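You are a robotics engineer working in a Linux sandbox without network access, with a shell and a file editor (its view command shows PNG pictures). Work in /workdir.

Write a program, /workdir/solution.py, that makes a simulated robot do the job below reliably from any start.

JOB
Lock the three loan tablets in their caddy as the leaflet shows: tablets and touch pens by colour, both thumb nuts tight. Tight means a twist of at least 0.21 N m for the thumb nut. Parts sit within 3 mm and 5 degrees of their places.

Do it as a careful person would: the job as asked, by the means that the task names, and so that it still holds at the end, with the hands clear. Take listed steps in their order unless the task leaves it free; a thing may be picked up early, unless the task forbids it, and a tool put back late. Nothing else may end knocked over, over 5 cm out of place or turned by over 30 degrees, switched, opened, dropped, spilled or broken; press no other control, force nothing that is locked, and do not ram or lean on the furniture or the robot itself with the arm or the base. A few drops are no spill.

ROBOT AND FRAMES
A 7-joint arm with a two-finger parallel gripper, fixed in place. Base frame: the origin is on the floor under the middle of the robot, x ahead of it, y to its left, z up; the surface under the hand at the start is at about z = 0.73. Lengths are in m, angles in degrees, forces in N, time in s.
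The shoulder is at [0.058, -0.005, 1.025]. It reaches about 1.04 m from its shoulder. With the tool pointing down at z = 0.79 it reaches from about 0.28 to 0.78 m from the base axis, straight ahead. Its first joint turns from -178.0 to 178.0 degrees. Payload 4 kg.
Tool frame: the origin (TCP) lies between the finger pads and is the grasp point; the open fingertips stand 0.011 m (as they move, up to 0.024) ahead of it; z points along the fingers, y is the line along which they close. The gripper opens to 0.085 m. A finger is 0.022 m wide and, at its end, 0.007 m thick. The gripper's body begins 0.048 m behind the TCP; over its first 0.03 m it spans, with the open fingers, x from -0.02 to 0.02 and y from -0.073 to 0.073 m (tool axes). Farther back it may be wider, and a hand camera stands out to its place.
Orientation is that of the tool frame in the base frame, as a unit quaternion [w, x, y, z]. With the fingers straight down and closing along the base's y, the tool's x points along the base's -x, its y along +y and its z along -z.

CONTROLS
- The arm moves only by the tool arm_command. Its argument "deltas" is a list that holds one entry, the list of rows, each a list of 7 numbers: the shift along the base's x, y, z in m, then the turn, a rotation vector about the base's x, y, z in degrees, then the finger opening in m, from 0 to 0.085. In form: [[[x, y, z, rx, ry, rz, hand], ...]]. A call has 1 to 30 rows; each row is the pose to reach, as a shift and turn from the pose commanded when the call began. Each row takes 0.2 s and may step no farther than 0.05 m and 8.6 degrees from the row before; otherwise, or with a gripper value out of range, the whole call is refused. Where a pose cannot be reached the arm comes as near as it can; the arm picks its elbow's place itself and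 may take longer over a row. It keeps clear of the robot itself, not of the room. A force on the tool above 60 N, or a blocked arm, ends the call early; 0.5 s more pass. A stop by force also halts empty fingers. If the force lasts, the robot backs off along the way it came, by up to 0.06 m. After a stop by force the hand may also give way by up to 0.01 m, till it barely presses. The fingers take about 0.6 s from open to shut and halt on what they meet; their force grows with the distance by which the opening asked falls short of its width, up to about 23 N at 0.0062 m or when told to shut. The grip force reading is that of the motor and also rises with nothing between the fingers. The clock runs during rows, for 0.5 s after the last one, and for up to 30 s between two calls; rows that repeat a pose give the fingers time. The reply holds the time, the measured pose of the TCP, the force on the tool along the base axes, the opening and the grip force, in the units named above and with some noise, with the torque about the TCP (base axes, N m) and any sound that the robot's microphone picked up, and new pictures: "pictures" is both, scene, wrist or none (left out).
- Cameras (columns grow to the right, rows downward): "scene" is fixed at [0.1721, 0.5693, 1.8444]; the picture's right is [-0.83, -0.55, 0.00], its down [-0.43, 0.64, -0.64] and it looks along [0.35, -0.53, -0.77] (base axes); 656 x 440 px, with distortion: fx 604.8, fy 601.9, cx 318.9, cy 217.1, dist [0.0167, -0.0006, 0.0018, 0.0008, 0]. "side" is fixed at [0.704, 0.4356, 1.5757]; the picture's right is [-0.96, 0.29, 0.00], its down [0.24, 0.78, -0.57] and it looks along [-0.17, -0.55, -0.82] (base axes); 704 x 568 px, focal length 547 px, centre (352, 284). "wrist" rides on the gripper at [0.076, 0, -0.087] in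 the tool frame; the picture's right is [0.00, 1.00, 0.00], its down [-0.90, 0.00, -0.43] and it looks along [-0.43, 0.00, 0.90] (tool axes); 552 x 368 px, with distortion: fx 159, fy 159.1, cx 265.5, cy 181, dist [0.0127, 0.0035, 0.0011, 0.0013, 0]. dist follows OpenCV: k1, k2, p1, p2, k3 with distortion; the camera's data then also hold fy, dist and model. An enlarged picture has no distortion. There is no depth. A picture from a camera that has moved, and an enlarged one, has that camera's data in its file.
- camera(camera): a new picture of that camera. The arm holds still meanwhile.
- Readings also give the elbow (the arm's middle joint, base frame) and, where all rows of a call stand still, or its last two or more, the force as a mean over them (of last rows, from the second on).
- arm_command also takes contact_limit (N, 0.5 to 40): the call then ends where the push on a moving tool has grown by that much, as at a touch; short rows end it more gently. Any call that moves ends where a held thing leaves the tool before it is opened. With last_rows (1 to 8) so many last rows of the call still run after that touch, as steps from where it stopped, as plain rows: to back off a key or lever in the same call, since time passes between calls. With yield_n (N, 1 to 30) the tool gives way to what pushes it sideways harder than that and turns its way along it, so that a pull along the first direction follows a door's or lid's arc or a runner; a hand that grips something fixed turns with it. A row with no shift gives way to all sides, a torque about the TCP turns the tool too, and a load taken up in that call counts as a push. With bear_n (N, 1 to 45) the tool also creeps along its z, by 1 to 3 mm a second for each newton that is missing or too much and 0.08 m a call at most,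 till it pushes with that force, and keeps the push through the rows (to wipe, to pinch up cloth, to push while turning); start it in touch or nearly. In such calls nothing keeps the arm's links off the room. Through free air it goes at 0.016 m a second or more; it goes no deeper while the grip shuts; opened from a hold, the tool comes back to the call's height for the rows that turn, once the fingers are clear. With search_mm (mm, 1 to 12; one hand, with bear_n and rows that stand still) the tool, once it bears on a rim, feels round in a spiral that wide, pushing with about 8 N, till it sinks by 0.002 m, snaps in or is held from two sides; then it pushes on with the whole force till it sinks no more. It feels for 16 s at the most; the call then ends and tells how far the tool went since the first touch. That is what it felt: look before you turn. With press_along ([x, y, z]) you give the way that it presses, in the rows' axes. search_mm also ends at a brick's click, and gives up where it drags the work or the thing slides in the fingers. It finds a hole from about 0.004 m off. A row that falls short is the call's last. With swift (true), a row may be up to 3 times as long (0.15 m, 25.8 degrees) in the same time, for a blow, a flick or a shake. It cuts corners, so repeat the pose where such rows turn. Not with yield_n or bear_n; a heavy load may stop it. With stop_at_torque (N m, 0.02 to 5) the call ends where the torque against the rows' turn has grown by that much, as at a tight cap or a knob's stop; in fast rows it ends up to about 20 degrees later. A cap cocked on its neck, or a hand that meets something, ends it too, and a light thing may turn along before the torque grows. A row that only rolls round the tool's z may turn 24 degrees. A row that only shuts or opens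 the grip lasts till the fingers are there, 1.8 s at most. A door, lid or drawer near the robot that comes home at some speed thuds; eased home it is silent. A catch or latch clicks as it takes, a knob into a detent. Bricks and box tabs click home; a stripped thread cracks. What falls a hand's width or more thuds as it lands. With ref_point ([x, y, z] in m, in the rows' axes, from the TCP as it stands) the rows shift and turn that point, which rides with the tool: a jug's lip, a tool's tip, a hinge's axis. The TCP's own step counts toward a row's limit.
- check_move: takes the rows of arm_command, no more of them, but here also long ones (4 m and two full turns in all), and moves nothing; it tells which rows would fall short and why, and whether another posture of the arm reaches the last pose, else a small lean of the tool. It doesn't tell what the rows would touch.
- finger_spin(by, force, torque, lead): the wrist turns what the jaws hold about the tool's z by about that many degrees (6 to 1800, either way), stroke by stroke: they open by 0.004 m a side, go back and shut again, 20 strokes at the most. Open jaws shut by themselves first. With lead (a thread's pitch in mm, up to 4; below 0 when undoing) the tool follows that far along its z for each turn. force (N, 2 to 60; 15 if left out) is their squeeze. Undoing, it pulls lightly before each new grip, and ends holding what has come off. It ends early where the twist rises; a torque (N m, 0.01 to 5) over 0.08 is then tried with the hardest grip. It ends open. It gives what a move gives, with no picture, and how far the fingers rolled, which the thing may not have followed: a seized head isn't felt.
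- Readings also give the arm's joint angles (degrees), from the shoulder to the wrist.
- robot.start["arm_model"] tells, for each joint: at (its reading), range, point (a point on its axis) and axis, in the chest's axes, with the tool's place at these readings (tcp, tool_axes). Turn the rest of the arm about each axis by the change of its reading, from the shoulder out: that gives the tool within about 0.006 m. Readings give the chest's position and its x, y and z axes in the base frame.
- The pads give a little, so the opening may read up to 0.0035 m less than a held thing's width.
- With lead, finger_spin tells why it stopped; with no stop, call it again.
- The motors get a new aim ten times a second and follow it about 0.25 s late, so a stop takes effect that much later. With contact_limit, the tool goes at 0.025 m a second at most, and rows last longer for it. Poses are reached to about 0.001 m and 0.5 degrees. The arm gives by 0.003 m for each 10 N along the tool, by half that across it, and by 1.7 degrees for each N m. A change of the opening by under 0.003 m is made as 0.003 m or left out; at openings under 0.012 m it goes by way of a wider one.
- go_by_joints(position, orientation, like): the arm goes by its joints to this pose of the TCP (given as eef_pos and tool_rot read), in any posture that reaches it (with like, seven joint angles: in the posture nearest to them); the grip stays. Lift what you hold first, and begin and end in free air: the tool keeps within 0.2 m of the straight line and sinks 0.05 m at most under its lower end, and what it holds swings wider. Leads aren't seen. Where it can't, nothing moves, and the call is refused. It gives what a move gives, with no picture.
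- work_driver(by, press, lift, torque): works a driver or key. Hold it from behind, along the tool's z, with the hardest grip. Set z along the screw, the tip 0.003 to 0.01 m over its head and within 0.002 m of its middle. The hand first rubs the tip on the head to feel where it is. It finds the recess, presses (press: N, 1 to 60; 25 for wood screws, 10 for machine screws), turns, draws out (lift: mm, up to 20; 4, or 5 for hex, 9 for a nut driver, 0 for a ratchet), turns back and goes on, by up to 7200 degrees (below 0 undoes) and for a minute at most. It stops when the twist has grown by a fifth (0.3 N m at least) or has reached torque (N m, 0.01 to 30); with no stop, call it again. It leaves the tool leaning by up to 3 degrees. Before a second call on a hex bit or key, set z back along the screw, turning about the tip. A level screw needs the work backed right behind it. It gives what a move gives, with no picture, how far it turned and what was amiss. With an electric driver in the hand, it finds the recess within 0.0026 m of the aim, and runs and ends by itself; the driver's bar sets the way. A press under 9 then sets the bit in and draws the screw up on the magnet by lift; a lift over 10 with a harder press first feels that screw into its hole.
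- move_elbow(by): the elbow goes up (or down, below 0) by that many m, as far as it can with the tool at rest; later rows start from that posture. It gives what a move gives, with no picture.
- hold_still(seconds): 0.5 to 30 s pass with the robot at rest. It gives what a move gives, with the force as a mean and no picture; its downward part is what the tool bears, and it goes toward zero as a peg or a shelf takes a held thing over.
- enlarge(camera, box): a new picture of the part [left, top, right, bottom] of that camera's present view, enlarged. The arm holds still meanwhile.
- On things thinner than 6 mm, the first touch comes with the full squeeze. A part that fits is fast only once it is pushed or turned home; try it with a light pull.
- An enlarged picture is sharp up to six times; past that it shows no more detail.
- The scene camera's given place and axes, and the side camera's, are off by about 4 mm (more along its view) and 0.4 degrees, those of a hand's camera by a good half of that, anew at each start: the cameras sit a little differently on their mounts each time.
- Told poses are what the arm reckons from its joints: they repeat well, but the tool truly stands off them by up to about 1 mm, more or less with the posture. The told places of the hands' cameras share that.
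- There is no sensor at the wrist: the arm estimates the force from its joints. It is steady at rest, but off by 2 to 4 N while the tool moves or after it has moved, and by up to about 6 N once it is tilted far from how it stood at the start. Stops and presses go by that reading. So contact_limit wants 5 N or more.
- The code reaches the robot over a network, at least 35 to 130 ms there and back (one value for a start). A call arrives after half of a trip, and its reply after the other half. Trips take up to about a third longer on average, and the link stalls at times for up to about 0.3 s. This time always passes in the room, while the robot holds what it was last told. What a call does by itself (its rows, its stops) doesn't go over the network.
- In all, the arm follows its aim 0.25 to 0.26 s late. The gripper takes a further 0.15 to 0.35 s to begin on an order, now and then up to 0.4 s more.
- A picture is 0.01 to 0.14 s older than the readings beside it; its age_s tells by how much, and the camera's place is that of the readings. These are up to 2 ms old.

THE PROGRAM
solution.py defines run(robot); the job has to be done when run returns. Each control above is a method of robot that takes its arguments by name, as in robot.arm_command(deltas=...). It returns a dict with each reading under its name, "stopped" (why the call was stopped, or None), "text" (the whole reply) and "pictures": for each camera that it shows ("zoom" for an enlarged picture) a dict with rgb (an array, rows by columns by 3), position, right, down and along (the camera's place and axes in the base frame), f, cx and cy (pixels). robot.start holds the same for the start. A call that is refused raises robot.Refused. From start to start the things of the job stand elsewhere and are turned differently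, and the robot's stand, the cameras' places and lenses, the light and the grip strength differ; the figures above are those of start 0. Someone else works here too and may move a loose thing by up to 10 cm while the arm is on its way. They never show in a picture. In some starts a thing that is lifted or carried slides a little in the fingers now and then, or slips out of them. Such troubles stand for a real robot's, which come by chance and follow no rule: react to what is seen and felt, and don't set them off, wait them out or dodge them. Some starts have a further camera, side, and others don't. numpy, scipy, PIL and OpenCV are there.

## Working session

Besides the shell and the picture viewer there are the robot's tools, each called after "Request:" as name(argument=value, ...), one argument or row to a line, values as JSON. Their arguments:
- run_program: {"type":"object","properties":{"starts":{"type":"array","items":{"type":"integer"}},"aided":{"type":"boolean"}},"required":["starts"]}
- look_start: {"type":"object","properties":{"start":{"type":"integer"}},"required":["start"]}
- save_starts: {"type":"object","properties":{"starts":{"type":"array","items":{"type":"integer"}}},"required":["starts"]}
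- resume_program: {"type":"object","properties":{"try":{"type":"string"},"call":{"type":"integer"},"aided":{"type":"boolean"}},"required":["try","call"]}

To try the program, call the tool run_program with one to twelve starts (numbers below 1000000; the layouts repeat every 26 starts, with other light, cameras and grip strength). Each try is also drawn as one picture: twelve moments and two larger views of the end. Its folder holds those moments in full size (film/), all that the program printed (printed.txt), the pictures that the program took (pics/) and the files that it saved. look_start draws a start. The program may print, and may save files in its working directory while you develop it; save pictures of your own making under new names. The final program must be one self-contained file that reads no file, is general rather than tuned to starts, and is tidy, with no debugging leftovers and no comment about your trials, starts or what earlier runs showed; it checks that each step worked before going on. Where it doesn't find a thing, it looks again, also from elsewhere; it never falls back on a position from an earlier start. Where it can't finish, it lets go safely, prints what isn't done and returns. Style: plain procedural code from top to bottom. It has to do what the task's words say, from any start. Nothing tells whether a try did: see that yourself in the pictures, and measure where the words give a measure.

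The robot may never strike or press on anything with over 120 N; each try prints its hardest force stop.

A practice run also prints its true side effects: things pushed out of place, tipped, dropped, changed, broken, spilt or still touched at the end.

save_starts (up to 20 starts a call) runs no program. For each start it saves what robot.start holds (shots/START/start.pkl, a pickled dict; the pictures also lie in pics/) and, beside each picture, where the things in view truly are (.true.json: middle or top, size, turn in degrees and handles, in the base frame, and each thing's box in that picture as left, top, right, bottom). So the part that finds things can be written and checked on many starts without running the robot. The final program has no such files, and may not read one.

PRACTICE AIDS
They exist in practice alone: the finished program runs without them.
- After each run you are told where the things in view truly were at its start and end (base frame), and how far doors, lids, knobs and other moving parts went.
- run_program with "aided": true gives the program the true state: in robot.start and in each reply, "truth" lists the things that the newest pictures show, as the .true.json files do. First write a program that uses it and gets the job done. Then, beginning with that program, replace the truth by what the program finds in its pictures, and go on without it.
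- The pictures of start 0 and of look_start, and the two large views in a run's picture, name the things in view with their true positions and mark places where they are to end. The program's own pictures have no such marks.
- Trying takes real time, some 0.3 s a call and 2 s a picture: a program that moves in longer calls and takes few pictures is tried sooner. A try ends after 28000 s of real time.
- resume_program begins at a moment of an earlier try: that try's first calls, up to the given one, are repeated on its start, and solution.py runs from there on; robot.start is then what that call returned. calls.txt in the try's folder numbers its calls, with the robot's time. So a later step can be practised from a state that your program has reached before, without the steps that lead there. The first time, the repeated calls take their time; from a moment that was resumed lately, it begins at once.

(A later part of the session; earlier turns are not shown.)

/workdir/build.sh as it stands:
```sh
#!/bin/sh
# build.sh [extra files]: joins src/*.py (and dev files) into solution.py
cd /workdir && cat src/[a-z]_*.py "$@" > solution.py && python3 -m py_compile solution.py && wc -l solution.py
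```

```bash
cd /workdir
sh build.sh && awk 'length > 120' solution.py | wc -l; grep -n -i -E "\b(trial|debug|todo|earlier|previous run|start [0-9]|truth|pickle|open\()" solution.py; python3 -m pyflakes solution.py 2>/dev/null; cat src/b_solids.py src/d_models.py src/f_find.py
```

```text
2116 solution.py
0
# ------------------------------------------------------------------------------------------ solids
# A solid is (frame, low corners, high corners): one or more boxes in one frame.

def gripper_boxes(opening, with_camera=True):
    """The gripper and the wrist in the tool's frame, the fingers cut into slices."""
    tip = FINGERTIP - 1.7 * opening ** 2
    boxes = [(-0.02, -0.043, -0.08, 0.02, 0.043, -0.062), (-0.038, -0.045, -0.2, 0.038, 0.045, -0.08),
             (-0.052, -0.02, -0.2, -0.038, 0.02, -0.08), (-0.046, -0.046, -0.35, 0.046, 0.046, -0.2)]
    if with_camera:
        boxes.append((0.03, -0.03, -0.13, 0.1, 0.03, -0.075))
    for back in np.arange(0, FINGER[-1, 0], 0.004):
        thickness, half = (np.interp(back, FINGER[:, 0], FINGER[:, column]) for column in (1, 2))
        inner = opening / 2 * np.interp(back, (0.05, 0.09), (1, 0.3))
        boxes += [(-half, inner, tip - back - 0.004, half, inner + thickness, tip - back),
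                  (-half, -inner - thickness, tip - back - 0.004, half, -inner, tip - back)]
    return np.array(boxes)[:, :3], np.array(boxes)[:, 3:]


@lru_cache
def gripper_points(opening):
    """Points on the front faces of the gripper's boxes, and in lines along the long ones."""
    points = []
    for low, high in zip(*gripper_boxes(opening)):
        xs, ys, zs = (np.linspace(end, start, int((end - start) / 0.008 + 1.9)) for start, end in zip(low, high))
        points += [*product(xs, ys, zs[:1]), *product(xs[[0, -1]], ys[[0, len(ys) // 2, -1]], zs[1:-1])]
    return np.array(points)


def block(frame, size):
    """A box that stands on the origin of a frame."""
    return frame, np.array(size) * [-0.5, -0.5, 0], np.array(size) * [0.5, 0.5, 1]


def corners(frame, size):
    """The corners of such a box, a lower and an upper one by turns."""
    return apply(frame, np.array(list(product((-0.5, 0.5), (-0.5, 0.5), (0, 1)))) * size)


def top_of(kind, frame):
    return corners(frame, kind.size)[1::2]


def middle_of(kind, frame):
    return apply(frame, (0, 0, kind.size[2] / 2))


def furniture():
    """The rack, the pen holder, the shelf behind them and the two leaning leaflets."""
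    if world.rack is None:
        return []
    return [(world.rack, [RACK_NEAR, -0.05, 0], [-RACK_NEAR, RACK_LEFT, RACK_TOP]),
            (world.rack, [0.005, 0.19, 0], [0.125, 0.22, 0.03]),
            (world.rack, [0.175, -1, 0], [0.45, 0.09, 0.08]),
            (world.rack @ pose(0.18, 0, 0.08, pitch=25), [0, -1, 0], [0.15, 0.045, 0.36]),
            (world.rack @ pose(pitch=25), [0, 0.285, 0], [0.2, 0.7, 0.36])]


def caddy(base):
    """The base with its posts."""
    solids = [block(base @ pose(-0.014, 0, -BASE_HEIGHT), (0.264, 0.208, BASE_HEIGHT))]
    for row in POST_ROWS:
        solids += [block(base @ pose(0, row), (0.015, 0.015, POST_SHOULDER)),
                   block(base @ pose(0, row), (0.008, 0.008, POST_TOP))]
    return solids


def place_of(part):
    """Where a part is thought to be, or None if it has not been seen yet."""
    return world.base @ part.seat if part.seated else part.pose


def surroundings(but=None):
    """Everything known to stand in the room, except one part."""
    parts = [block(place_of(part), part.kind.size) for part in world.parts
             if part is not but and part is not world.held and place_of(part) is not None]
    return furniture() + ([] if world.base is None else caddy(world.base)) + parts


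def blockers(view, but=None):
    """Everything that may hide something from the hand camera."""
    held = [] if world.held is None else [block(view.tool @ inv(world.hold), world.held.kind.size)]
    return [*surroundings(but), *held, (view.tool, *gripper_boxes(world.gap, with_camera=False))]


def clearance(points, solids):
    """The least distance from the points to the solids."""
    least = np.inf
    for frame, low, high in solids:
        local = frame[:3, :3].T @ (points - frame[:3, 3]).T
        outside = np.maximum(np.maximum(np.array(low)[:, None] - local, local - np.array(high)[:, None]), 0)
        least = min(least, (outside * outside).sum(0).min())
    return np.sqrt(least)


def ground(point):
    """The height of what is under a point: the rack, the caddy's base or the table."""
    for solid, height in ((furniture()[0], RACK_TOP), (caddy(world.base)[0], BASE_HEIGHT)):
        if clearance(np.array([[*point[:2], world.table + 0.01]]), [solid]) == 0:
            return world.table + height
    return world.table


# ----------------------------------------------------------------------------- what things look like

BASE_PATCHES = [((colour,), (PEN_HOLES, row, BASE_HEIGHT), 0.024, 0.024) for colour, row in COLOUR_ROWS.items()]
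RACK_PATCHES = [(tuple(COLOUR_ROWS), (0, row, RACK_FLOOR + TABLET.size[2]), *TABLET.size[:2]) for row in RACK_TABLETS]
LOOSE_PATCHES = {SLEEVE.name: [(("dark",), (0, 0, SLEEVE.size[2]), 0.016, 0.016)],
                 BAR.name: [(("red",), (0, 0, BAR.size[2]), *BAR.size[:2])],
                 NUT.name: [(("yellow",), (0, 0, NUT.size[2]), 0.028, 0.028)]}


def base_outline():
    """The base's rim, its coloured rings and those of its slots and holes that are still empty."""
    outlines = [strip(-0.014, 0, 0, 0.264, 0.208, "grey")]
    outlines += [circle(PEN_HOLES, row, 0, 0.024, colour) for colour, row in COLOUR_ROWS.items()]
    for part in world.parts:
        x, y = part.seat[:2, 3]
        if part.kind is PEN and not part.seated:
            outlines.append(circle(x, y, 0, 0.010, "dark"))
        elif part.kind in PLATES and not part.seated:
            play = 0.0007 if part.kind is DIVIDER else 0.0016
            outlines.append(strip(x, y, 0, part.kind.size[0] + play, part.kind.size[1] + play, "dark"))
    return np.vstack(outlines)


def plate_end(kind, tone, camera, end):
    """The line at which a rounded end of an upright plate turns out of sight, and the slant of the view there."""
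    (length, width, height), corner = kind.size, kind.corner
    aside, above = length / 2 - corner - end * camera[0], camera[2] - height + corner
    slant = np.arctan2(aside, above) + np.arcsin(corner / np.hypot(aside, above))
    x, z = end * (length / 2 - corner + corner * np.cos(slant)), height - corner + corner * np.sin(slant)
    return line((x, -0.3 * end * width, z), (x, 0.3 * end * width, z), tone, width / 20), slant


def plate_outline(kind, tone, camera):
    """The top edge of an upright plate.  A divider's rounded ends count too; a tablet's are too shiny."""
    length, width, height = kind.size
    top = strip(0, 0, height, length - 2 * DIVIDER.corner, width, tone)
    ends = [plate_end(kind, tone, camera, end) for end in (-1, 1) if kind is DIVIDER]
    return np.vstack([top[abs(top[:, 3]) > 0.5], *(edge for edge, slant in ends if slant > -0.02)])


def sleeve_flanks(camera):
    """The sides and the near half of the foot of a sleeve that is seen from aside."""
    width, _, height = SLEEVE.size
    foot = circle(0, 0, 0, width, "dark")
    facing = ((camera - foot[:, :3]) * foot[:, 6:9]).sum(1) > 0
    flanks = foot[facing != np.roll(facing, 1)]
    flanks[:, 3:6] = 0, 0, 1
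    count = int(np.ceil(norm(camera[:2]) / (camera[2] - height) * height / 0.0015))
    levels = np.linspace(0, height, min(count, 16) + 2)[1:-1]
    return [foot[facing], *(placed(pose(z=level), flanks) for level in levels)]


def part_outline(kind, colour, camera, on_post=False):
    """The edges of a part that stand out, for a camera at this place in the part's frame."""
    length, width, height = kind.size
    if kind in PLATES:
        return plate_outline(kind, colour or "light", camera)
    if kind is PEN:
        rim = circle(0, 0, height - 0.0008, width, colour)
        more = []
    elif kind is SLEEVE:
        rim = circle(0, 0, height, width, "dark")
        more = [circle(0, 0, height, 0.0087, "dark")[::2], *sleeve_flanks(camera)]
    elif kind is NUT:
        rim = circle(0, 0, height, 0.0295, "yellow")
        more = [circle(0, 0, height, 0.0085, "dark")]
    else:
        rim = strip(0, 0, height, length, width, "red")
        more = [circle(row, 0, height, 0.009, "dark") for row in POST_ROWS]
    sight = camera - rim[:, :3]
    return np.vstack([rim[(sight * rim[:, 6:9]).sum(1) < 0.02 * sight[:, 2]], *([] if on_post else more)])


def rack_outline(camera):
    """The rack's rim and the top edges of the dividers in it."""
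    frames = [pose(0, row, RACK_FLOOR) for row in RACK_DIVIDERS]
    tops = [placed(frame, part_outline(DIVIDER, None, apply(inv(frame), camera))) for frame in frames]
    return np.vstack([strip(0, (RACK_LEFT - 0.05) / 2, RACK_TOP, -2 * RACK_NEAR, RACK_LEFT + 0.05, "wood"), *tops])


def finger_outline():
    """The grey flanks of the shut fingers and the dark seam between them, in the tool's frame."""
    rear, tip, inner, outer = -0.0139, 0.0207, 0.0008, 0.00565
    lines = [line((tip, -0.0005, 0), (tip, 0.0005, 0), "dark", 0.00016)]
    for side in (-1, 1):
        for start, end, spacing in (((rear + 0.001, inner), (tip - 0.002, inner), 0.002),
                                    ((rear + 0.02, outer), (rear + 0.001, outer), 0.002),
                                    ((rear, 0.005), (rear, 0.0015), 0.0006)):
            lines.append(line(*[(x, side * y, 0) for x, y in (start, end)[::side]], "light", spacing))
    return placed(pose(PAD, pitch=-90), np.vstack(lines))


# ----------------------------------------------------------------------------------- finding things

def survey(point):
    """Views over the table from high up, beginning on the side of a point."""
    stations = [(angle, 0.42, 25, (127, 30, 403, 214)) for angle in (0, -40, 40, -75, 75)]
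    stations += [(angle, 0.33, 5, (127, 30, 403, 214)) for angle in (0, -50, 50)]
    stations += [(angle, 0.6, 30, (127, 50, 403, 234)) for angle in (-15, 15, -45, 45, -70, 70)]
    stations.sort(key=lambda station: abs(station[0] - bearing(point)) + 700 * abs(station[1] - 0.42))
    for angle, distance, tilt, box in stations:
        if world.held is None:
            world.opening = WIDE
        tool = lifted(high_pose(angle, distance, tilt), body())
        if room(tool) >= 0.02:
            travel(tool)
            world.views.append(enlarged_view(box))
            yield world.views[-1]


def views_round(point):
    """A wide view from above a place where something has been, and then views from elsewhere."""
    look_at(point, height=1.12)
    yield take_view([*point[:2], world.table], 0.2)
    yield from survey(point)


def base_view(base):
    return take_view(corners(base @ pose(-0.014), (0.264, 0.208, 0)))


def fit_base(view, base, reach, spread=(0.005, 0.005, 0.0005, 0, 0, 2)):
    """Fits the base near a pose; what is seated in it is taken to be there too, and to hide parts of it."""
    known, world.base = world.base, base
    found = fit(view, base_outline(), base, spread, blockers(view), reach)
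    world.base = known
    return found


def spot_base(view):
    """The best fit of the base among the places where its three rings show in a row."""
    rings = np.vstack([circle(PEN_HOLES, row, 0, 0.024, colour) for colour, row in COLOUR_ROWS.items()])
    rough = [fit(view, rings, raised(frame, BASE_HEIGHT), (0.01, 0.01, 0, 0, 0, 5), reach=0.006).pose
             for frame in spot(view, BASE_PATCHES, range(0, 360, 5), 0.3)[:3]]
    frames = [frame @ pose(PEN_HOLES, yaw=yaw) @ pose(-PEN_HOLES) for frame in rough for yaw in (0, -2, 2)]
    return best_fit(fit_base(view, frame, 0.005, (0.005, 0.005, 0.003, 0, 0, 2)) for frame in frames)


def track_base(reach=0.004):
    """Takes the base's pose from a new picture; tells whether it was still about where it was thought."""
    found = fit_base(base_view(world.base), world.base, reach)
    if found.share > 0.5 and found.support > 0.08:
        world.base = found.pose
        world.base[2, 3] = world.table + BASE_HEIGHT
    return found.share > 0.5


def find_base():
    """Looks for the base from more and more places, and checks a likely one from above."""
    last = world.base
    for view in survey(np.array([0.5, -0.1, TABLE])) if last is None else views_round(last[:3, 3]):
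        found = spot_base(view)
        if found.share > 0.35:
            world.base = found.pose
            look_at(world.base[:3, 3], heading(world.base))
            if track_base(0.006):
                return
            world.base = last
    raise Setback("the caddy's base was not found")


def fit_fingers():
    """Shuts the fingers and fits their outline in a picture."""
    set_fingers(0.0)
    view = take_view(apply(world.tool, finger_outline()[:, :3]))
    spread = (0.003, 0.003, 0.003, 0.5, 0.5, 0.5)
    return best_fit(fit(view, finger_outline(), view.tool @ pose(x, y), spread, reach=0.003)
                    for x, y in product((0, -0.004, 0.004), (0, -0.003, 0.003)))


def calibrate():
    """Finds how the hand camera truly sits, from pictures of the base from all sides and of the fingers."""
    sights = []
    for turn, tilt in ((0, 10), (70, 5), (0, 35), (-70, 5)):
        middle = apply(world.base, (-0.014, 0, 0))
        look_at(middle, bearing(middle) + turn, tilt)
        view = base_view(world.base)
        sights.append(best_fit(fit_base(view, world.base @ pose(x, y), 0.005, (0.005, 0.005, 0.005, 0.5, 0.5, 1))
                               for x, y in ((0, 0), (0.004, 0), (-0.004, 0), (0, 0.004), (0, -0.004))))
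        if sights[-1].share < 0.6:
            raise Setback("the base is no longer where it was")
    fingers = fit_fingers()
    if fingers.share < 0.7:
        raise Setback("the fingers were not made out")
    base = pose(*world.base[:2, 3], TABLE + BASE_HEIGHT, heading(world.base))

    # The unknowns: the base's pose, the camera's pose and focal length, and for each picture of the base
    # how far the arm stood off its told pose.
    def eye(change):
        return CAMERA_MOUNT @ nudge(change[6:12]) @ np.diag([1, 1, 1 + change[12], 1])

    def misfits(change):
        return np.concatenate([2 * misfit(fingers.edges, fingers.edges.view.tool, eye(change))]
                              + [misfit(sight.edges, base @ nudge(change), nudge(off) @ eye(change)) / 3
                                 for sight, off in zip(sights, change[13:].reshape(-1, 6))])

    spread = [0.01, 0.01, 0.0008, 0, 0, 2, 0.0022, 0.0022, 0.004, 0.25, 0.25, 0.25, 0.007]
    change = solve(misfits, spread + len(sights) * [0.0004, 0.0004, 0.0004, 0.08, 0.08, 0.08], 0.0008)
    world.eye, world.base = eye(change), base @ nudge(change)
    world.table = world.base[2, 3] - BASE_HEIGHT


def fit_part(view, part, frame, solids, reach=0.004, lengthwise=0.004):
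    """Fits an upright part near a pose."""
    kind = part.kind
    cocked = kind is BAR and part.seated        # one end of it may hang on a post
    spread = (lengthwise * (kind is not TABLET), 0.004, 0.005 * cocked, 0, 3 * cocked, 2 * (kind not in ROUND))
    for scope in (0.008 if cocked else reach, 0.002):
        outline = part_outline(kind, part.colour, seen_from(view, frame), part.seated)
        found = fit(view, outline, frame, spread, solids, scope)
        frame = found.pose
    return found


def ridge(view, part, points, across):
    """The tone at some points of a plate's top edge, and by how much it there stands out from both sides."""
    def tones(aside):
        return np.log(sample(view, view.light, points + aside * across) + 0.01) @ TONES[part.colour or "light"]

    asides = part.kind.size[1] / 2 + np.array([0.0015, 0.0035, 0.0055])
    sides = [np.min([tones(side * aside) for aside in asides], 0) for side in (-1, 1)]
    return tones(0), tones(0) - np.maximum(*sides)


def overhang(view, part, frame, end):
    """How far an end of a plate's top edge shows beyond its place in a pose."""
    shifts = np.arange(-0.02, 0.02, 0.00025)
    place = plate_end(part.kind, "light", seen_from(view, frame), end)[0][:, :3].mean(0)
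    tone, contrast = ridge(view, part, apply(frame, place + np.outer(shifts, [end, 0, 0])), frame[:3, 1])
    likeness = contrast - RIDGE
    if part.kind is DIVIDER:        # it keeps its tone to the end, whereas a tablet's ends shine
        likeness = np.minimum(likeness, tone - np.median(tone[:20]) + 0.6)
    return shifts[np.cumsum(np.clip(likeness, -0.1, 0.1)).argmax()]


def plate_shows(view, part, frame):
    """Whether a plate's top edge stands out and ends where it should.  A tablet's may run on into its pen's ring."""
    length, _, height = part.kind.size
    top = apply(frame, [(x, 0, height) for x in np.linspace(-0.4, 0.4, 21) * length])
    _, contrast = ridge(view, part, top, frame[:3, 1])
    ends = np.array([overhang(view, part, frame, end) for end in (-1, 1)])
    ends_fit = abs(ends + 0.001).max() < 0.004 if part.kind is DIVIDER else abs(ends.min() - 0.0005) < 0.005
    return np.median(contrast) > RIDGE and ends_fit


def fit_rack(view, frames):
    return best_fit(fit(view, rack_outline(seen_from(view, frame)), frame, (0.01, 0.01, 0, 0, 0, 3), reach=0.007)
                    for frame in frames)


def spot_rack(view):
    """The pose of the rack if it shows at a place where three coloured tablets stand side by side."""
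    for frame in spot(view, RACK_PATCHES, range(0, 180, 4), 0.25)[:8]:
        outward = frame @ pose(yaw=0 if abs(wrap(heading(frame) - bearing(frame[:3, 3]))) < 90 else 180)
        found = fit_rack(view, [outward @ pose(x) for x in (0, -0.012, 0.012, -0.024, 0.024)])
        if found.support > 0.35:
            return found.pose
    return None


def mean_colour(view, points):
    return np.log(sample(view, view.light, points) + 0.002).mean(0)


def stock_rack(view):
    """Tells the dividers, tablets and pens in the rack apart; false if some are not there."""
    for part, row in zip(parts_of(DIVIDER), RACK_DIVIDERS):
        part.pose, part.home = (world.rack @ pose(0, slot, RACK_FLOOR) for slot in (row, RACK_DIVIDERS[0]))
    for kind, place in [(TABLET, (0, row)) for row in RACK_TABLETS] + [(PEN, place) for place in RACK_PENS]:
        frame = world.rack @ pose(*place, RACK_FLOOR)
        length, width, height = kind.size
        top, face = (mean_colour(view, apply(frame, [(x * length, y, height - down) for x in (-0.2, 0, 0.2)]))
                     for y, down in ((0, 0.002), (width / 2, 0.02)))
        part = max(parts_of(kind), key=lambda part: top @ TONES[part.colour])
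        if top @ TONES[part.colour] > 0.4:
            screen = kind is TABLET and face @ TONES[part.colour] < 0.25 * top @ TONES[part.colour]
            part.pose = part.home = frame @ pose(yaw=180 * screen)      # the screen is on a tablet's -y side
    return all(part.pose is not None for part in parts_of(TABLET) + parts_of(PEN))


def find_rack():
    """Looks for the rack in the views so far and in new ones, and checks a likely place from above."""
    for view in chain(world.views[::-1], survey(np.array([0.5, 0.1, TABLE]))):
        rough = spot_rack(view)
        if rough is not None:
            look_at(apply(rough, (0, 0.1, 0)), heading(rough), height=1.1)
            view = take_view(corners(rough @ pose(0, 0.08), (0.24, 0.27, 0.138)))
            shifts = product(np.linspace(-0.03, 0.03, 7), (0, -0.008, 0.008))
            found = fit_rack(view, [rough @ pose(x, y) for x, y in shifts])
            if found.support > 0.45:
                world.rack = found.pose
                if stock_rack(view):
                    return
                world.rack = None
    raise Setback("the rack with the tablets was not found")


def spot_loose(view, part):
    """Fits of a loose part wherever its colour and size show, best first, leaving out known things and other kits."""
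    kind, taken = part.kind, surroundings(part)
    frames = [frame for frame in spot(view, LOOSE_PATCHES[kind.name], range(0, 180, 4) if kind is BAR else (0,), 0.3)
              if norm((frame - world.rack)[:3, 3]) < KIT_RADIUS
              and clearance(middle_of(kind, frame)[None], taken) > 0.004]
    return ranked(fit_part(view, part, frame, [], 0.008 if kind is BAR else 0.005) for frame in frames[:25])


def inspect(part, frame):
    """The pose of a part as its top shows it near a place under the camera, or None if it is not there."""
    view = take_view(top_of(part.kind, frame), 0.02)
    solids = blockers(view, part)
    if part.kind in PLATES:
        for aside, reach in ((0, 0.004), (0, 0.002), (0.003, 0.002), (-0.003, 0.002), (0.007, 0.004), (-0.007, 0.004)):
            found = fit_part(view, part, frame @ pose(0, aside), solids, reach)
            if found.share > 0.4 and plate_shows(view, part, found.pose):
                return found.pose
        return None
    found = fit_part(view, part, frame, solids)
    if found.share < 0.7:
        beside = [frame @ pose(*0.007 * direction(angle)) for angle in range(0, 360, 45)]
        found = best_fit([found, *(fit_part(view, part, place, solids) for place in beside)])
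    if found.share < 0.7 and part.kind in LOOSE and not part.seated:
        found = best_fit([found, *spot_loose(view, part)])
    return found.pose if found.share > 0.6 else None


def inspect_place(part, frame):
    """Looks down on a place outside the caddy."""
    part.seated = False
    look_at(frame[:3, 3], None if part.kind in ROUND else heading(frame))
    return inspect(part, frame)


def inspect_seat(part):
    """Looks down on a part's seat; a pen from a little aside, so that its top stands out from its ring."""
    part.seated = True
    for _ in range(2):
        seat = world.base @ part.seat
        look_at(apply(seat, (0.06 if part.kind is PEN else 0, 0, 0)), heading(world.base))
        if track_base():
            break
        find_base()
    seat = raised(world.base @ part.seat, max(0, part.rise))
    found = inspect(part, seat)
    part.seated = found is not None and found[2, 3] < seat[2, 3] + 0.0035
    return found


def search(part, views):
    """Looks for a loose part in some views and checks each likely place from above."""
    checked = []
    for view in views:
        for found in spot_loose(view, part)[:3]:
            if found.support > 0.52 and all(norm(found.pose[:3, 3] - place) > 0.015 for place in checked):
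                checked.append(found.pose[:3, 3])
                confirmed = inspect_place(part, found.pose)
                if confirmed is not None:
                    return confirmed
    return None
```

```bash
cd /workdir && sh build.sh && md5sum solution.py && cp solution.py final_1735.py
```

```text
2116 solution.py
b9957572b04978c4bfa0a9818d326539  solution.py
```

Request:
run_program(
  starts=[308,309,310,311,312,313,314,315,316,317,318,319],
)

```text
start 308: the program ran to its end; ended at 1752 s after 696 calls; force stops 0; side effects: none; picture: runs/086_start308/film.png
truly, at the start (base frame, m): caddy base middle [0.591, -0.489, 0.815], turned -93.0 degrees; loan tablet middle [0.605, -0.217, 0.803], turned -90.0 degrees; loan tablet middle [0.605, -0.185, 0.803], turned -90.0 degrees; loan tablet middle [0.605, -0.152, 0.803], turned -90.0 degrees; divider middle [0.605, -0.12, 0.776], turned -90.0 degrees; divider middle [0.605, -0.093, 0.776], turned -90.0 degrees; divider middle [0.605, -0.066, 0.776], turned -90.0 degrees; divider middle [0.605, -0.039, 0.776], turned -90.0 degrees; touch pen middle [0.63, 0.02, 0.789], turned -90.0 degrees; touch pen middle [0.67, 0.02, 0.789], turned -90.0 degrees; touch pen middle [0.71, 0.02, 0.789], turned -90.0 degrees; lock bar middle [0.643, -0.349, 0.736], turned -180.0 degrees; spacer sleeve middle [0.772, -0.056, 0.748], turned -27.0 degrees; spacer sleeve middle [0.747, -0.097, 0.748], turned -163.0 degrees; thumb nut middle [0.371, -0.42, 0.737], turned 27.0 degrees; thumb nut middle [0.442, -0.324, 0.737], turned -81.0 degrees
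truly, at the end (base frame, m): caddy base middle [0.591, -0.489, 0.815], turned -93.0 degrees; loan tablet middle [0.605, -0.49, 0.805], turned -93.0 degrees; loan tablet middle [0.603, -0.53, 0.805], turned -93.0 degrees; loan tablet middle [0.607, -0.45, 0.805], turned -93.0 degrees; divider middle [0.606, -0.47, 0.778], turned -93.0 degrees; divider middle [0.604, -0.51, 0.778], turned -93.0 degrees; divider middle [0.607, -0.43, 0.778], turned -93.0 degrees; divider middle [0.602, -0.549, 0.778], turned -93.0 degrees; touch pen middle [0.476, -0.524, 0.791], turned -93.0 degrees; touch pen middle [0.479, -0.444, 0.791], turned -108.0 degrees; touch pen middle [0.477, -0.484, 0.791], turned -93.0 degrees; lock bar middle [0.605, -0.489, 0.882], turned 87.0 degrees; spacer sleeve middle [0.609, -0.402, 0.858], turned -30.0 degrees; spacer sleeve middle [0.601, -0.578, 0.858], turned 162.0 degrees; thumb nut middle [0.609, -0.402, 0.895], turned 57.0 degrees; thumb nut middle [0.601, -0.578, 0.895], turned -35.0 degrees
Done: the tablets are locked in their caddy.

start 309: the program ran to its end; ended at 1933 s after 781 calls; force stops 0; side effects: none; picture: runs/086_start309/film.png
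truly, at the start (base frame, m): caddy base middle [0.54, -0.167, 0.815], turned -90.0 degrees; loan tablet middle [0.605, 0.133, 0.803], turned -90.0 degrees; loan tablet middle [0.605, 0.165, 0.803], turned -90.0 degrees; loan tablet middle [0.605, 0.198, 0.803], turned -90.0 degrees; divider middle [0.605, 0.23, 0.776], turned -90.0 degrees; divider middle [0.605, 0.257, 0.776], turned -90.0 degrees; divider middle [0.605, 0.284, 0.776], turned -90.0 degrees; divider middle [0.605, 0.311, 0.776], turned -90.0 degrees; touch pen middle [0.63, 0.37, 0.789], turned -90.0 degrees; touch pen middle [0.67, 0.37, 0.789], turned -90.0 degrees; touch pen middle [0.71, 0.37, 0.789], turned -90.0 degrees; lock bar middle [0.639, -0.002, 0.736], turned 9.0 degrees; spacer sleeve middle [0.363, 0.293, 0.748], turned -54.0 degrees; spacer sleeve middle [0.813, 0.34, 0.748], turned -77.0 degrees; thumb nut middle [0.308, 0.062, 0.737], turned 41.0 degrees; thumb nut middle [0.456, 0.069, 0.737], turned 96.0 degrees
truly, at the end (base frame, m): caddy base middle [0.541, -0.167, 0.815], turned -90.0 degrees; loan tablet middle [0.555, -0.167, 0.805], turned -90.0 degrees; loan tablet middle [0.554, -0.207, 0.805], turned -90.0 degrees; loan tablet middle [0.554, -0.127, 0.805], turned -90.0 degrees; divider middle [0.555, -0.147, 0.778], turned -90.0 degrees; divider middle [0.554, -0.187, 0.778], turned -90.0 degrees; divider middle [0.555, -0.107, 0.778], turned -90.0 degrees; divider middle [0.554, -0.227, 0.778], turned -90.0 degrees; touch pen middle [0.426, -0.206, 0.791], turned -121.0 degrees; touch pen middle [0.427, -0.126, 0.791], turned -137.0 degrees; touch pen middle [0.426, -0.166, 0.791], turned -120.0 degrees; lock bar middle [0.555, -0.168, 0.882], turned -90.0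 degrees; spacer sleeve middle [0.554, -0.255, 0.858], turned -132.0 degrees; spacer sleeve middle [0.556, -0.079, 0.858], turned -110.0 degrees; thumb nut middle [0.555, -0.079, 0.895], turned 12.0 degrees; thumb nut middle [0.554, -0.255, 0.895], turned 54.0 degrees
pink tablet: it did not come up between the fingers
Done: the tablets are locked in their caddy.

start 310: the program ran to its end; ended at 1964 s after 760 calls; force stops 0; side effects: none; picture: runs/086_start310/film.png
truly, at the start (base frame, m): caddy base middle [0.592, -0.098, 0.815], turned -105.0 degrees; loan tablet middle [0.605, 0.183, 0.803], turned -90.0 degrees; loan tablet middle [0.605, 0.215, 0.803], turned -90.0 degrees; loan tablet middle [0.605, 0.248, 0.803], turned -90.0 degrees; divider middle [0.605, 0.28, 0.776], turned -90.0 degrees; divider middle [0.605, 0.307, 0.776], turned -90.0 degrees; divider middle [0.605, 0.334, 0.776], turned -90.0 degrees; divider middle [0.605, 0.361, 0.776], turned -90.0 degrees; touch pen middle [0.63, 0.42, 0.789], turned -90.0 degrees; touch pen middle [0.67, 0.42, 0.789], turned -90.0 degrees; touch pen middle [0.71, 0.42, 0.789], turned -90.0 degrees; lock bar middle [0.747, 0.168, 0.736], turned 95.0 degrees; spacer sleeve middle [0.423, 0.33, 0.748], turned -36.0 degrees; spacer sleeve middle [0.577, 0.389, 0.748], turned 28.0 degrees; thumb nut middle [0.442, 0.121, 0.737], turned 90.0 degrees; thumb nut middle [0.507, 0.075, 0.737], turned -85.0 degrees
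truly, at the end (base frame, m): caddy base middle [0.591, -0.099, 0.815], turned -105.0 degrees; loan tablet middle [0.605, -0.103, 0.805], turned -105.0 degrees; loan tablet middle [0.593, -0.142, 0.805], turned -105.0 degrees; loan tablet middle [0.614, -0.064, 0.805], turned -105.0 degrees; divider middle [0.609, -0.084, 0.778], turned -105.0 degrees; divider middle [0.598, -0.122, 0.778], turned -105.0 degrees; divider middle [0.62, -0.045, 0.778], turned -105.0 degrees; divider middle [0.588, -0.161, 0.778], turned -105.0 degrees; touch pen middle [0.47, -0.107, 0.791], turned -136.0 degrees; touch pen middle [0.492, -0.03, 0.791], turned -137.0 degrees; touch pen middle [0.481, -0.069, 0.791], turned -136.0 degrees; lock bar middle [0.604, -0.103, 0.882], turned 75.0 degrees; spacer sleeve middle [0.627, -0.018, 0.858], turned -82.0 degrees; spacer sleeve middle [0.581, -0.188, 0.858], turned -79.0 degrees; thumb nut middle [0.581, -0.188, 0.895], turned 66.0 degrees; thumb nut middle [0.627, -0.018, 0.895], turned 99.0 degrees
thumb nut: it is no longer where it was
Done: the tablets are locked in their caddy.

start 311: the program ran to its end; ended at 2068 s after 850 calls; force stops 0; side effects: none; picture: runs/086_start311/film.png
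truly, at the start (base frame, m): caddy base middle [0.647, -0.187, 0.815], turned -90.0 degrees; loan tablet middle [0.655, 0.083, 0.803], turned -90.0 degrees; loan tablet middle [0.655, 0.115, 0.803], turned -90.0 degrees; loan tablet middle [0.655, 0.148, 0.803], turned -90.0 degrees; divider middle [0.655, 0.18, 0.776], turned -90.0 degrees; divider middle [0.655, 0.207, 0.776], turned -90.0 degrees; divider middle [0.655, 0.234, 0.776], turned -90.0 degrees; divider middle [0.655, 0.261, 0.776], turned -90.0 degrees; touch pen middle [0.68, 0.32, 0.789], turned -90.0 degrees; touch pen middle [0.72, 0.32, 0.789], turned -90.0 degrees; touch pen middle [0.76, 0.32, 0.789], turned -90.0 degrees; lock bar middle [0.41, -0.054, 0.736], turned 80.0 degrees; spacer sleeve middle [0.72, 0.006, 0.748], turned -81.0 degrees; spacer sleeve middle [0.813, 0.165, 0.748], turned -37.0 degrees; thumb nut middle [0.555, 0.018, 0.737], turned 5.0 degrees; thumb nut middle [0.58, -0.046, 0.737], turned 98.0 degrees
truly, at the end (base frame, m): caddy base middle [0.647, -0.187, 0.815], turned -90.0 degrees; loan tablet middle [0.661, -0.187, 0.805], turned -90.0 degrees; loan tablet middle [0.661, -0.227, 0.805], turned -90.0 degrees; loan tablet middle [0.661, -0.146, 0.805], turned -89.0 degrees; divider middle [0.661, -0.167, 0.778], turned -90.0 degrees; divider middle [0.661, -0.207, 0.778], turned -90.0 degrees; divider middle [0.661, -0.127, 0.778], turned -89.0 degrees; divider middle [0.662, -0.247, 0.778], turned -90.0 degrees; touch pen middle [0.534, -0.227, 0.791], turned -121.0 degrees; touch pen middle [0.533, -0.147, 0.791], turned -135.0 degrees; touch pen middle [0.533, -0.187, 0.791], turned -120.0 degrees; lock bar middle [0.662, -0.187, 0.882], turned -90.0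 degrees; spacer sleeve middle [0.661, -0.099, 0.858], turned -92.0 degrees; spacer sleeve middle [0.662, -0.274, 0.858], turned -54.0 degrees; thumb nut middle [0.662, -0.275, 0.895], turned -13.0 degrees; thumb nut middle [0.661, -0.099, 0.895], turned 43.0 degrees
Done: the tablets are locked in their caddy.

start 312: the program ran to its end; ended at 2084 s after 779 calls; force stops 0; side effects: none; picture: runs/086_start312/film.png
truly, at the start (base frame, m): caddy base middle [0.627, -0.327, 0.815], turned -90.0 degrees; loan tablet middle [0.605, -0.017, 0.803], turned -90.0 degrees; loan tablet middle [0.605, 0.015, 0.803], turned -90.0 degrees; loan tablet middle [0.605, 0.048, 0.803], turned -90.0 degrees; divider middle [0.605, 0.08, 0.776], turned -90.0 degrees; divider middle [0.605, 0.107, 0.776], turned -90.0 degrees; divider middle [0.605, 0.134, 0.776], turned -90.0 degrees; divider middle [0.605, 0.161, 0.776], turned -90.0 degrees; touch pen middle [0.63, 0.22, 0.789], turned -90.0 degrees; touch pen middle [0.67, 0.22, 0.789], turned -90.0 degrees; touch pen middle [0.71, 0.22, 0.789], turned -90.0 degrees; lock bar middle [0.652, -0.162, 0.736], turned 9.0 degrees; spacer sleeve middle [0.744, 0.222, 0.748], turned 137.0 degrees; spacer sleeve middle [0.739, 0.18, 0.748], turned -32.0 degrees; thumb nut middle [0.429, -0.193, 0.737], turned 105.0 degrees; thumb nut middle [0.445, -0.104, 0.737], turned -85.0 degrees
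truly, at the end (base frame, m): caddy base middle [0.625, -0.327, 0.815], turned -90.0 degrees; loan tablet middle [0.638, -0.327, 0.805], turned -90.0 degrees; loan tablet middle [0.64, -0.367, 0.805], turned -89.0 degrees; loan tablet middle [0.64, -0.287, 0.805], turned -89.0 degrees; divider middle [0.639, -0.307, 0.778], turned -89.0 degrees; divider middle [0.639, -0.347, 0.778], turned -90.0 degrees; divider middle [0.638, -0.267, 0.778], turned -89.0 degrees; divider middle [0.64, -0.387, 0.778], turned -89.0 degrees; touch pen middle [0.512, -0.368, 0.791], turned -102.0 degrees; touch pen middle [0.512, -0.289, 0.791], turned -119.0 degrees; touch pen middle [0.511, -0.328, 0.791], turned -101.0 degrees; lock bar middle [0.639, -0.328, 0.882], turned -90.0 degrees; spacer sleeve middle [0.64, -0.415, 0.858], turned 63.0 degrees; spacer sleeve middle [0.639, -0.24, 0.858], turned -122.0 degrees; thumb nut middle [0.64, -0.415, 0.895], turned 97.0 degrees; thumb nut middle [0.639, -0.239, 0.895], turned 129.0 degrees
thumb nut: it did not come up between the fingers
Done: the tablets are locked in their caddy.

start 313: the program ran to its end; ended at 2016 s after 806 calls; force stops 0; side effects: none; picture: runs/086_start313/film.png
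truly, at the start (base frame, m): caddy base middle [0.621, -0.505, 0.815], turned -97.0 degrees; loan tablet middle [0.605, -0.217, 0.803], turned -90.0 degrees; loan tablet middle [0.605, -0.185, 0.803], turned -90.0 degrees; loan tablet middle [0.605, -0.152, 0.803], turned -90.0 degrees; divider middle [0.605, -0.12, 0.776], turned -90.0 degrees; divider middle [0.605, -0.093, 0.776], turned -90.0 degrees; divider middle [0.605, -0.066, 0.776], turned -90.0 degrees; divider middle [0.605, -0.039, 0.776], turned -90.0 degrees; touch pen middle [0.63, 0.02, 0.789], turned -90.0 degrees; touch pen middle [0.67, 0.02, 0.789], turned -90.0 degrees; touch pen middle [0.71, 0.02, 0.789], turned -90.0 degrees; lock bar middle [0.6, -0.359, 0.736], turned 0.0 degrees; spacer sleeve middle [0.755, -0.121, 0.748], turned -16.0 degrees; spacer sleeve middle [0.397, -0.068, 0.748], turned 136.0 degrees; thumb nut middle [0.339, -0.388, 0.737], turned -131.0 degrees; thumb nut middle [0.519, -0.293, 0.737], turned -78.0 degrees
truly, at the end (base frame, m): caddy base middle [0.618, -0.503, 0.815], turned -96.0 degrees; loan tablet middle [0.632, -0.505, 0.805], turned -96.0 degrees; loan tablet middle [0.627, -0.545, 0.805], turned -96.0 degrees; loan tablet middle [0.636, -0.465, 0.805], turned -96.0 degrees; divider middle [0.633, -0.485, 0.778], turned -96.0 degrees; divider middle [0.629, -0.525, 0.778], turned -96.0 degrees; divider middle [0.638, -0.445, 0.778], turned -96.0 degrees; divider middle [0.625, -0.564, 0.778], turned -96.0 degrees; touch pen middle [0.5, -0.531, 0.791], turned -144.0 degrees; touch pen middle [0.509, -0.451, 0.791], turned -110.0 degrees; touch pen middle [0.505, -0.491, 0.791], turned -96.0 degrees; lock bar middle [0.632, -0.505, 0.882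], turned -96.0 degrees; spacer sleeve middle [0.641, -0.418, 0.858], turned -37.0 degrees; spacer sleeve middle [0.622, -0.593, 0.858], turned 11.0 degrees; thumb nut middle [0.641, -0.417, 0.895], turned -105.0 degrees; thumb nut middle [0.622, -0.592, 0.895], turned -155.0 degrees
thumb nut: it does not go in
thumb nut: it has left the fingers
Done: the tablets are locked in their caddy.

start 314: the program ran to its end; ended at 1835 s after 715 calls; force stops 0; side effects: none; picture: runs/086_start314/film.png
truly, at the start (base frame, m): caddy base middle [0.606, -0.114, 0.815], turned -88.0 degrees; loan tablet middle [0.605, 0.183, 0.803], turned -90.0 degrees; loan tablet middle [0.605, 0.215, 0.803], turned -90.0 degrees; loan tablet middle [0.605, 0.248, 0.803], turned -90.0 degrees; divider middle [0.605, 0.28, 0.776], turned -90.0 degrees; divider middle [0.605, 0.307, 0.776], turned -90.0 degrees; divider middle [0.605, 0.334, 0.776], turned -90.0 degrees; divider middle [0.605, 0.361, 0.776], turned -90.0 degrees; touch pen middle [0.63, 0.42, 0.789], turned -90.0 degrees; touch pen middle [0.67, 0.42, 0.789], turned -90.0 degrees; touch pen middle [0.71, 0.42, 0.789], turned -90.0 degrees; lock bar middle [0.659, 0.066, 0.736], turned 172.0 degrees; spacer sleeve middle [0.565, 0.413, 0.748], turned -84.0 degrees; spacer sleeve middle [0.463, 0.388, 0.748], turned 166.0 degrees; thumb nut middle [0.302, 0.068, 0.737], turned 4.0 degrees; thumb nut middle [0.433, 0.052, 0.737], turned -160.0 degrees
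truly, at the end (base frame, m): caddy base middle [0.607, -0.112, 0.815], turned -89.0 degrees; loan tablet middle [0.62, -0.112, 0.805], turned -89.0 degrees; loan tablet middle [0.621, -0.152, 0.805], turned -89.0 degrees; loan tablet middle [0.62, -0.072, 0.805], turned -89.0 degrees; divider middle [0.62, -0.092, 0.778], turned -89.0 degrees; divider middle [0.621, -0.132, 0.778], turned -89.0 degrees; divider middle [0.619, -0.051, 0.778], turned -89.0 degrees; divider middle [0.622, -0.171, 0.778], turned -89.0 degrees; touch pen middle [0.494, -0.155, 0.791], turned -122.0 degrees; touch pen middle [0.493, -0.074, 0.791], turned -133.0 degrees; touch pen middle [0.493, -0.115, 0.791], turned -119.0 degrees; lock bar middle [0.621, -0.112, 0.882], turned 91.0 degrees; spacer sleeve middle [0.623, -0.199, 0.858], turned -143.0 degrees; spacer sleeve middle [0.619, -0.024, 0.858], turned 121.0 degrees; thumb nut middle [0.619, -0.024, 0.895], turned -11.0 degrees; thumb nut middle [0.623, -0.199, 0.895], turned 136.0 degrees
Done: the tablets are locked in their caddy.

start 315: the program ran to its end; ended at 1773 s after 662 calls; force stops 0; side effects: none; picture: runs/086_start315/film.png
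truly, at the start (base frame, m): caddy base middle [0.608, -0.114, 0.815], turned 82.0 degrees; loan tablet middle [0.605, 0.183, 0.803], turned -90.0 degrees; loan tablet middle [0.605, 0.215, 0.803], turned -90.0 degrees; loan tablet middle [0.605, 0.248, 0.803], turned -90.0 degrees; divider middle [0.605, 0.28, 0.776], turned -90.0 degrees; divider middle [0.605, 0.307, 0.776], turned -90.0 degrees; divider middle [0.605, 0.334, 0.776], turned -90.0 degrees; divider middle [0.605, 0.361, 0.776], turned -90.0 degrees; touch pen middle [0.63, 0.42, 0.789], turned -90.0 degrees; touch pen middle [0.67, 0.42, 0.789], turned -90.0 degrees; touch pen middle [0.71, 0.42, 0.789], turned -90.0 degrees; lock bar middle [0.459, 0.058, 0.736], turned -177.0 degrees; spacer sleeve middle [0.441, 0.296, 0.748], turned -86.0 degrees; spacer sleeve middle [0.745, 0.31, 0.748], turned -104.0 degrees; thumb nut middle [0.317, 0.07, 0.737], turned -70.0 degrees; thumb nut middle [0.588, 0.131, 0.737], turned 43.0 degrees
truly, at the end (base frame, m): caddy base middle [0.609, -0.114, 0.815], turned 82.0 degrees; loan tablet middle [0.595, -0.112, 0.805], turned 82.0 degrees; loan tablet middle [0.601, -0.072, 0.805], turned 82.0 degrees; loan tablet middle [0.59, -0.152, 0.805], turned 82.0 degrees; divider middle [0.592, -0.132, 0.778], turned -98.0 degrees; divider middle [0.597, -0.092, 0.778], turned -98.0 degrees; divider middle [0.586, -0.171, 0.778], turned -98.0 degrees; divider middle [0.603, -0.053, 0.778], turned -98.0 degrees; touch pen middle [0.727, -0.091, 0.791], turned 67.0 degrees; touch pen middle [0.716, -0.169, 0.791], turned -129.0 degrees; touch pen middle [0.721, -0.13, 0.791], turned -129.0 degrees; lock bar middle [0.594, -0.112, 0.882], turned 82.0 degrees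; spacer sleeve middle [0.583, -0.199, 0.858], turned -154.0 degrees; spacer sleeve middle [0.607, -0.025, 0.858], turned -116.0 degrees; thumb nut middle [0.583, -0.199, 0.895], turned -102.0 degrees; thumb nut middle [0.607, -0.025, 0.895], turned -24.0 degrees
Done: the tablets are locked in their caddy.

start 316: the program ran to its end; ended at 1650 s after 642 calls; force stops 0; side effects: none; picture: runs/086_start316/film.png
truly, at the start (base frame, m): caddy base middle [0.62, -0.118, 0.815], turned -88.0 degrees; loan tablet middle [0.605, 0.183, 0.803], turned -90.0 degrees; loan tablet middle [0.605, 0.215, 0.803], turned -90.0 degrees; loan tablet middle [0.605, 0.248, 0.803], turned -90.0 degrees; divider middle [0.605, 0.28, 0.776], turned -90.0 degrees; divider middle [0.605, 0.307, 0.776], turned -90.0 degrees; divider middle [0.605, 0.334, 0.776], turned -90.0 degrees; divider middle [0.605, 0.361, 0.776], turned -90.0 degrees; touch pen middle [0.63, 0.42, 0.789], turned -90.0 degrees; touch pen middle [0.67, 0.42, 0.789], turned -90.0 degrees; touch pen middle [0.71, 0.42, 0.789], turned -90.0 degrees; lock bar middle [0.612, 0.034, 0.736], turned 2.0 degrees; spacer sleeve middle [0.502, 0.077, 0.748], turned 164.0 degrees; spacer sleeve middle [0.55, 0.087, 0.748], turned 37.0 degrees; thumb nut middle [0.45, 0.079, 0.737], turned -114.0 degrees; thumb nut middle [0.437, 0.026, 0.737], turned 175.0 degrees
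truly, at the end (base frame, m): caddy base middle [0.621, -0.118, 0.815], turned -89.0 degrees; loan tablet middle [0.635, -0.118, 0.805], turned -89.0 degrees; loan tablet middle [0.635, -0.157, 0.805], turned -89.0 degrees; loan tablet middle [0.634, -0.077, 0.805], turned -89.0 degrees; divider middle [0.634, -0.097, 0.778], turned -89.0 degrees; divider middle [0.635, -0.137, 0.778], turned -89.0 degrees; divider middle [0.633, -0.057, 0.778], turned -89.0 degrees; divider middle [0.636, -0.177, 0.778], turned -89.0 degrees; touch pen middle [0.508, -0.16, 0.791], turned -119.0 degrees; touch pen middle [0.506, -0.08, 0.791], turned -134.0 degrees; touch pen middle [0.506, -0.119, 0.791], turned -119.0 degrees; lock bar middle [0.635, -0.117, 0.882], turned -89.0 degrees; spacer sleeve middle [0.636, -0.205, 0.858], turned 138.0 degrees; spacer sleeve middle [0.633, -0.029, 0.858], turned 23.0 degrees; thumb nut middle [0.636, -0.205, 0.895], turned -142.0 degrees; thumb nut middle [0.633, -0.029, 0.895], turned 177.0 degrees
Done: the tablets are locked in their caddy.

start 317: the program ran to its end; ended at 1930 s after 799 calls; force stops 0; side effects: none; picture: runs/086_start317/film.png
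truly, at the start (base frame, m): caddy base middle [0.67, -0.181, 0.815], turned -96.0 degrees; loan tablet middle [0.655, 0.133, 0.803], turned -90.0 degrees; loan tablet middle [0.655, 0.165, 0.803], turned -90.0 degrees; loan tablet middle [0.655, 0.198, 0.803], turned -90.0 degrees; divider middle [0.655, 0.23, 0.776], turned -90.0 degrees; divider middle [0.655, 0.257, 0.776], turned -90.0 degrees; divider middle [0.655, 0.284, 0.776], turned -90.0 degrees; divider middle [0.655, 0.311, 0.776], turned -90.0 degrees; touch pen middle [0.68, 0.37, 0.789], turned -90.0 degrees; touch pen middle [0.72, 0.37, 0.789], turned -90.0 degrees; touch pen middle [0.76, 0.37, 0.789], turned -90.0 degrees; lock bar middle [0.634, -0.015, 0.736], turned 6.0 degrees; spacer sleeve middle [0.419, 0.176, 0.748], turned 153.0 degrees; spacer sleeve middle [0.469, 0.157, 0.748], turned 76.0 degrees; thumb nut middle [0.542, 0.07, 0.737], turned -138.0 degrees; thumb nut middle [0.616, 0.091, 0.737], turned -73.0 degrees
truly, at the end (base frame, m): caddy base middle [0.669, -0.182, 0.815], turned -96.0 degrees; loan tablet middle [0.682, -0.183, 0.805], turned -96.0 degrees; loan tablet middle [0.679, -0.222, 0.805], turned -96.0 degrees; loan tablet middle [0.686, -0.143, 0.805], turned -96.0 degrees; divider middle [0.684, -0.163, 0.778], turned -96.0 degrees; divider middle [0.681, -0.203, 0.778], turned -96.0 degrees; divider middle [0.689, -0.123, 0.778], turned -96.0 degrees; divider middle [0.677, -0.242, 0.778], turned -96.0 degrees; touch pen middle [0.552, -0.21, 0.791], turned -126.0 degrees; touch pen middle [0.56, -0.131, 0.791], turned -140.0 degrees; touch pen middle [0.556, -0.17, 0.791], turned -127.0 degrees; lock bar middle [0.683, -0.183, 0.882], turned -96.0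 degrees; spacer sleeve middle [0.674, -0.271, 0.858], turned 102.0 degrees; spacer sleeve middle [0.691, -0.095, 0.858], turned 58.0 degrees; thumb nut middle [0.691, -0.095, 0.895], turned 73.0 degrees; thumb nut middle [0.674, -0.27, 0.895], turned -165.0 degrees
Done: the tablets are locked in their caddy.

start 318: the program ran to its end; ended at 1671 s after 636 calls; force stops 0; side effects: none; picture: runs/086_start318/film.png
truly, at the start (base frame, m): caddy base middle [0.565, -0.172, 0.815], turned -92.0 degrees; loan tablet middle [0.605, 0.133, 0.803], turned -90.0 degrees; loan tablet middle [0.605, 0.165, 0.803], turned -90.0 degrees; loan tablet middle [0.605, 0.198, 0.803], turned -90.0 degrees; divider middle [0.605, 0.23, 0.776], turned -90.0 degrees; divider middle [0.605, 0.257, 0.776], turned -90.0 degrees; divider middle [0.605, 0.284, 0.776], turned -90.0 degrees; divider middle [0.605, 0.311, 0.776], turned -90.0 degrees; touch pen middle [0.63, 0.37, 0.789], turned -90.0 degrees; touch pen middle [0.67, 0.37, 0.789], turned -90.0 degrees; touch pen middle [0.71, 0.37, 0.789], turned -90.0 degrees; lock bar middle [0.654, 0.028, 0.736], turned -20.0 degrees; spacer sleeve middle [0.743, 0.212, 0.748], turned 162.0 degrees; spacer sleeve middle [0.377, 0.19, 0.748], turned -103.0 degrees; thumb nut middle [0.418, 0.105, 0.737], turned -11.0 degrees; thumb nut middle [0.467, -0.011, 0.737], turned -33.0 degrees
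truly, at the end (base frame, m): caddy base middle [0.565, -0.172, 0.815], turned -92.0 degrees; loan tablet middle [0.58, -0.173, 0.805], turned -92.0 degrees; loan tablet middle [0.578, -0.213, 0.805], turned -92.0 degrees; loan tablet middle [0.58, -0.133, 0.805], turned -92.0 degrees; divider middle [0.58, -0.153, 0.778], turned -92.0 degrees; divider middle [0.579, -0.193, 0.778], turned -92.0 degrees; divider middle [0.581, -0.113, 0.778], turned -92.0 degrees; divider middle [0.577, -0.233, 0.778], turned -92.0 degrees; touch pen middle [0.45, -0.208, 0.791], turned -122.0 degrees; touch pen middle [0.453, -0.129, 0.791], turned -137.0 degrees; touch pen middle [0.451, -0.169, 0.791], turned -124.0 degrees; lock bar middle [0.58, -0.173, 0.882], turned -92.0 degrees; spacer sleeve middle [0.583, -0.085, 0.858], turned 143.0 degrees; spacer sleeve middle [0.576, -0.26, 0.858], turned -141.0 degrees; thumb nut middle [0.576, -0.261, 0.895], turned -54.0 degrees; thumb nut middle [0.582, -0.085, 0.895], turned -31.0 degrees
Done: the tablets are locked in their caddy.

start 319: the program ran to its end; ended at 1842 s after 734 calls; force stops 0; side effects: none; picture: runs/086_start319/film.png
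truly, at the start (base frame, m): caddy base middle [0.706, 0.265, 0.815], turned -36.0 degrees; loan tablet middle [0.511, 0.486, 0.803], turned -45.0 degrees; loan tablet middle [0.488, 0.509, 0.803], turned -45.0 degrees; loan tablet middle [0.465, 0.532, 0.803], turned -45.0 degrees; divider middle [0.442, 0.555, 0.776], turned -45.0 degrees; divider middle [0.423, 0.574, 0.776], turned -45.0 degrees; divider middle [0.404, 0.593, 0.776], turned -45.0 degrees; divider middle [0.385, 0.612, 0.776], turned -45.0 degrees; touch pen middle [0.361, 0.672, 0.789], turned -45.0 degrees; touch pen middle [0.389, 0.7, 0.789], turned -45.0 degrees; touch pen middle [0.417, 0.728, 0.789], turned -45.0 degrees; lock bar middle [0.615, 0.415, 0.736], turned 38.0 degrees; spacer sleeve middle [0.377, 0.435, 0.748], turned -61.0 degrees; spacer sleeve middle [0.413, 0.389, 0.748], turned 16.0 degrees; thumb nut middle [0.535, 0.167, 0.737], turned -76.0 degrees; thumb nut middle [0.461, 0.319, 0.737], turned -165.0 degrees
truly, at the end (base frame, m): caddy base middle [0.705, 0.265, 0.815], turned -36.0 degrees; loan tablet middle [0.713, 0.277, 0.805], turned -36.0 degrees; loan tablet middle [0.745, 0.253, 0.805], turned -36.0 degrees; loan tablet middle [0.68, 0.299, 0.805], turned -36.0 degrees; divider middle [0.697, 0.288, 0.778], turned -36.0 degrees; divider middle [0.729, 0.264, 0.778], turned -36.0 degrees; divider middle [0.664, 0.311, 0.778], turned -36.0 degrees; divider middle [0.761, 0.241, 0.778], turned -36.0 degrees; touch pen middle [0.67, 0.15, 0.791], turned -51.0 degrees; touch pen middle [0.605, 0.196, 0.791], turned -66.0 degrees; touch pen middle [0.638, 0.173, 0.791], turned -66.0 degrees; lock bar middle [0.714, 0.276, 0.882], turned -36.0 degrees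; spacer sleeve middle [0.785, 0.225, 0.858], turned -86.0 degrees; spacer sleeve middle [0.642, 0.328, 0.858], turned -2.0 degrees; thumb nut middle [0.784, 0.225, 0.895], turned 153.0 degrees; thumb nut middle [0.642, 0.328, 0.895], turned 175.0 degrees
thumb nut: it is no longer where it was
Done: the tablets are locked in their caddy.
```

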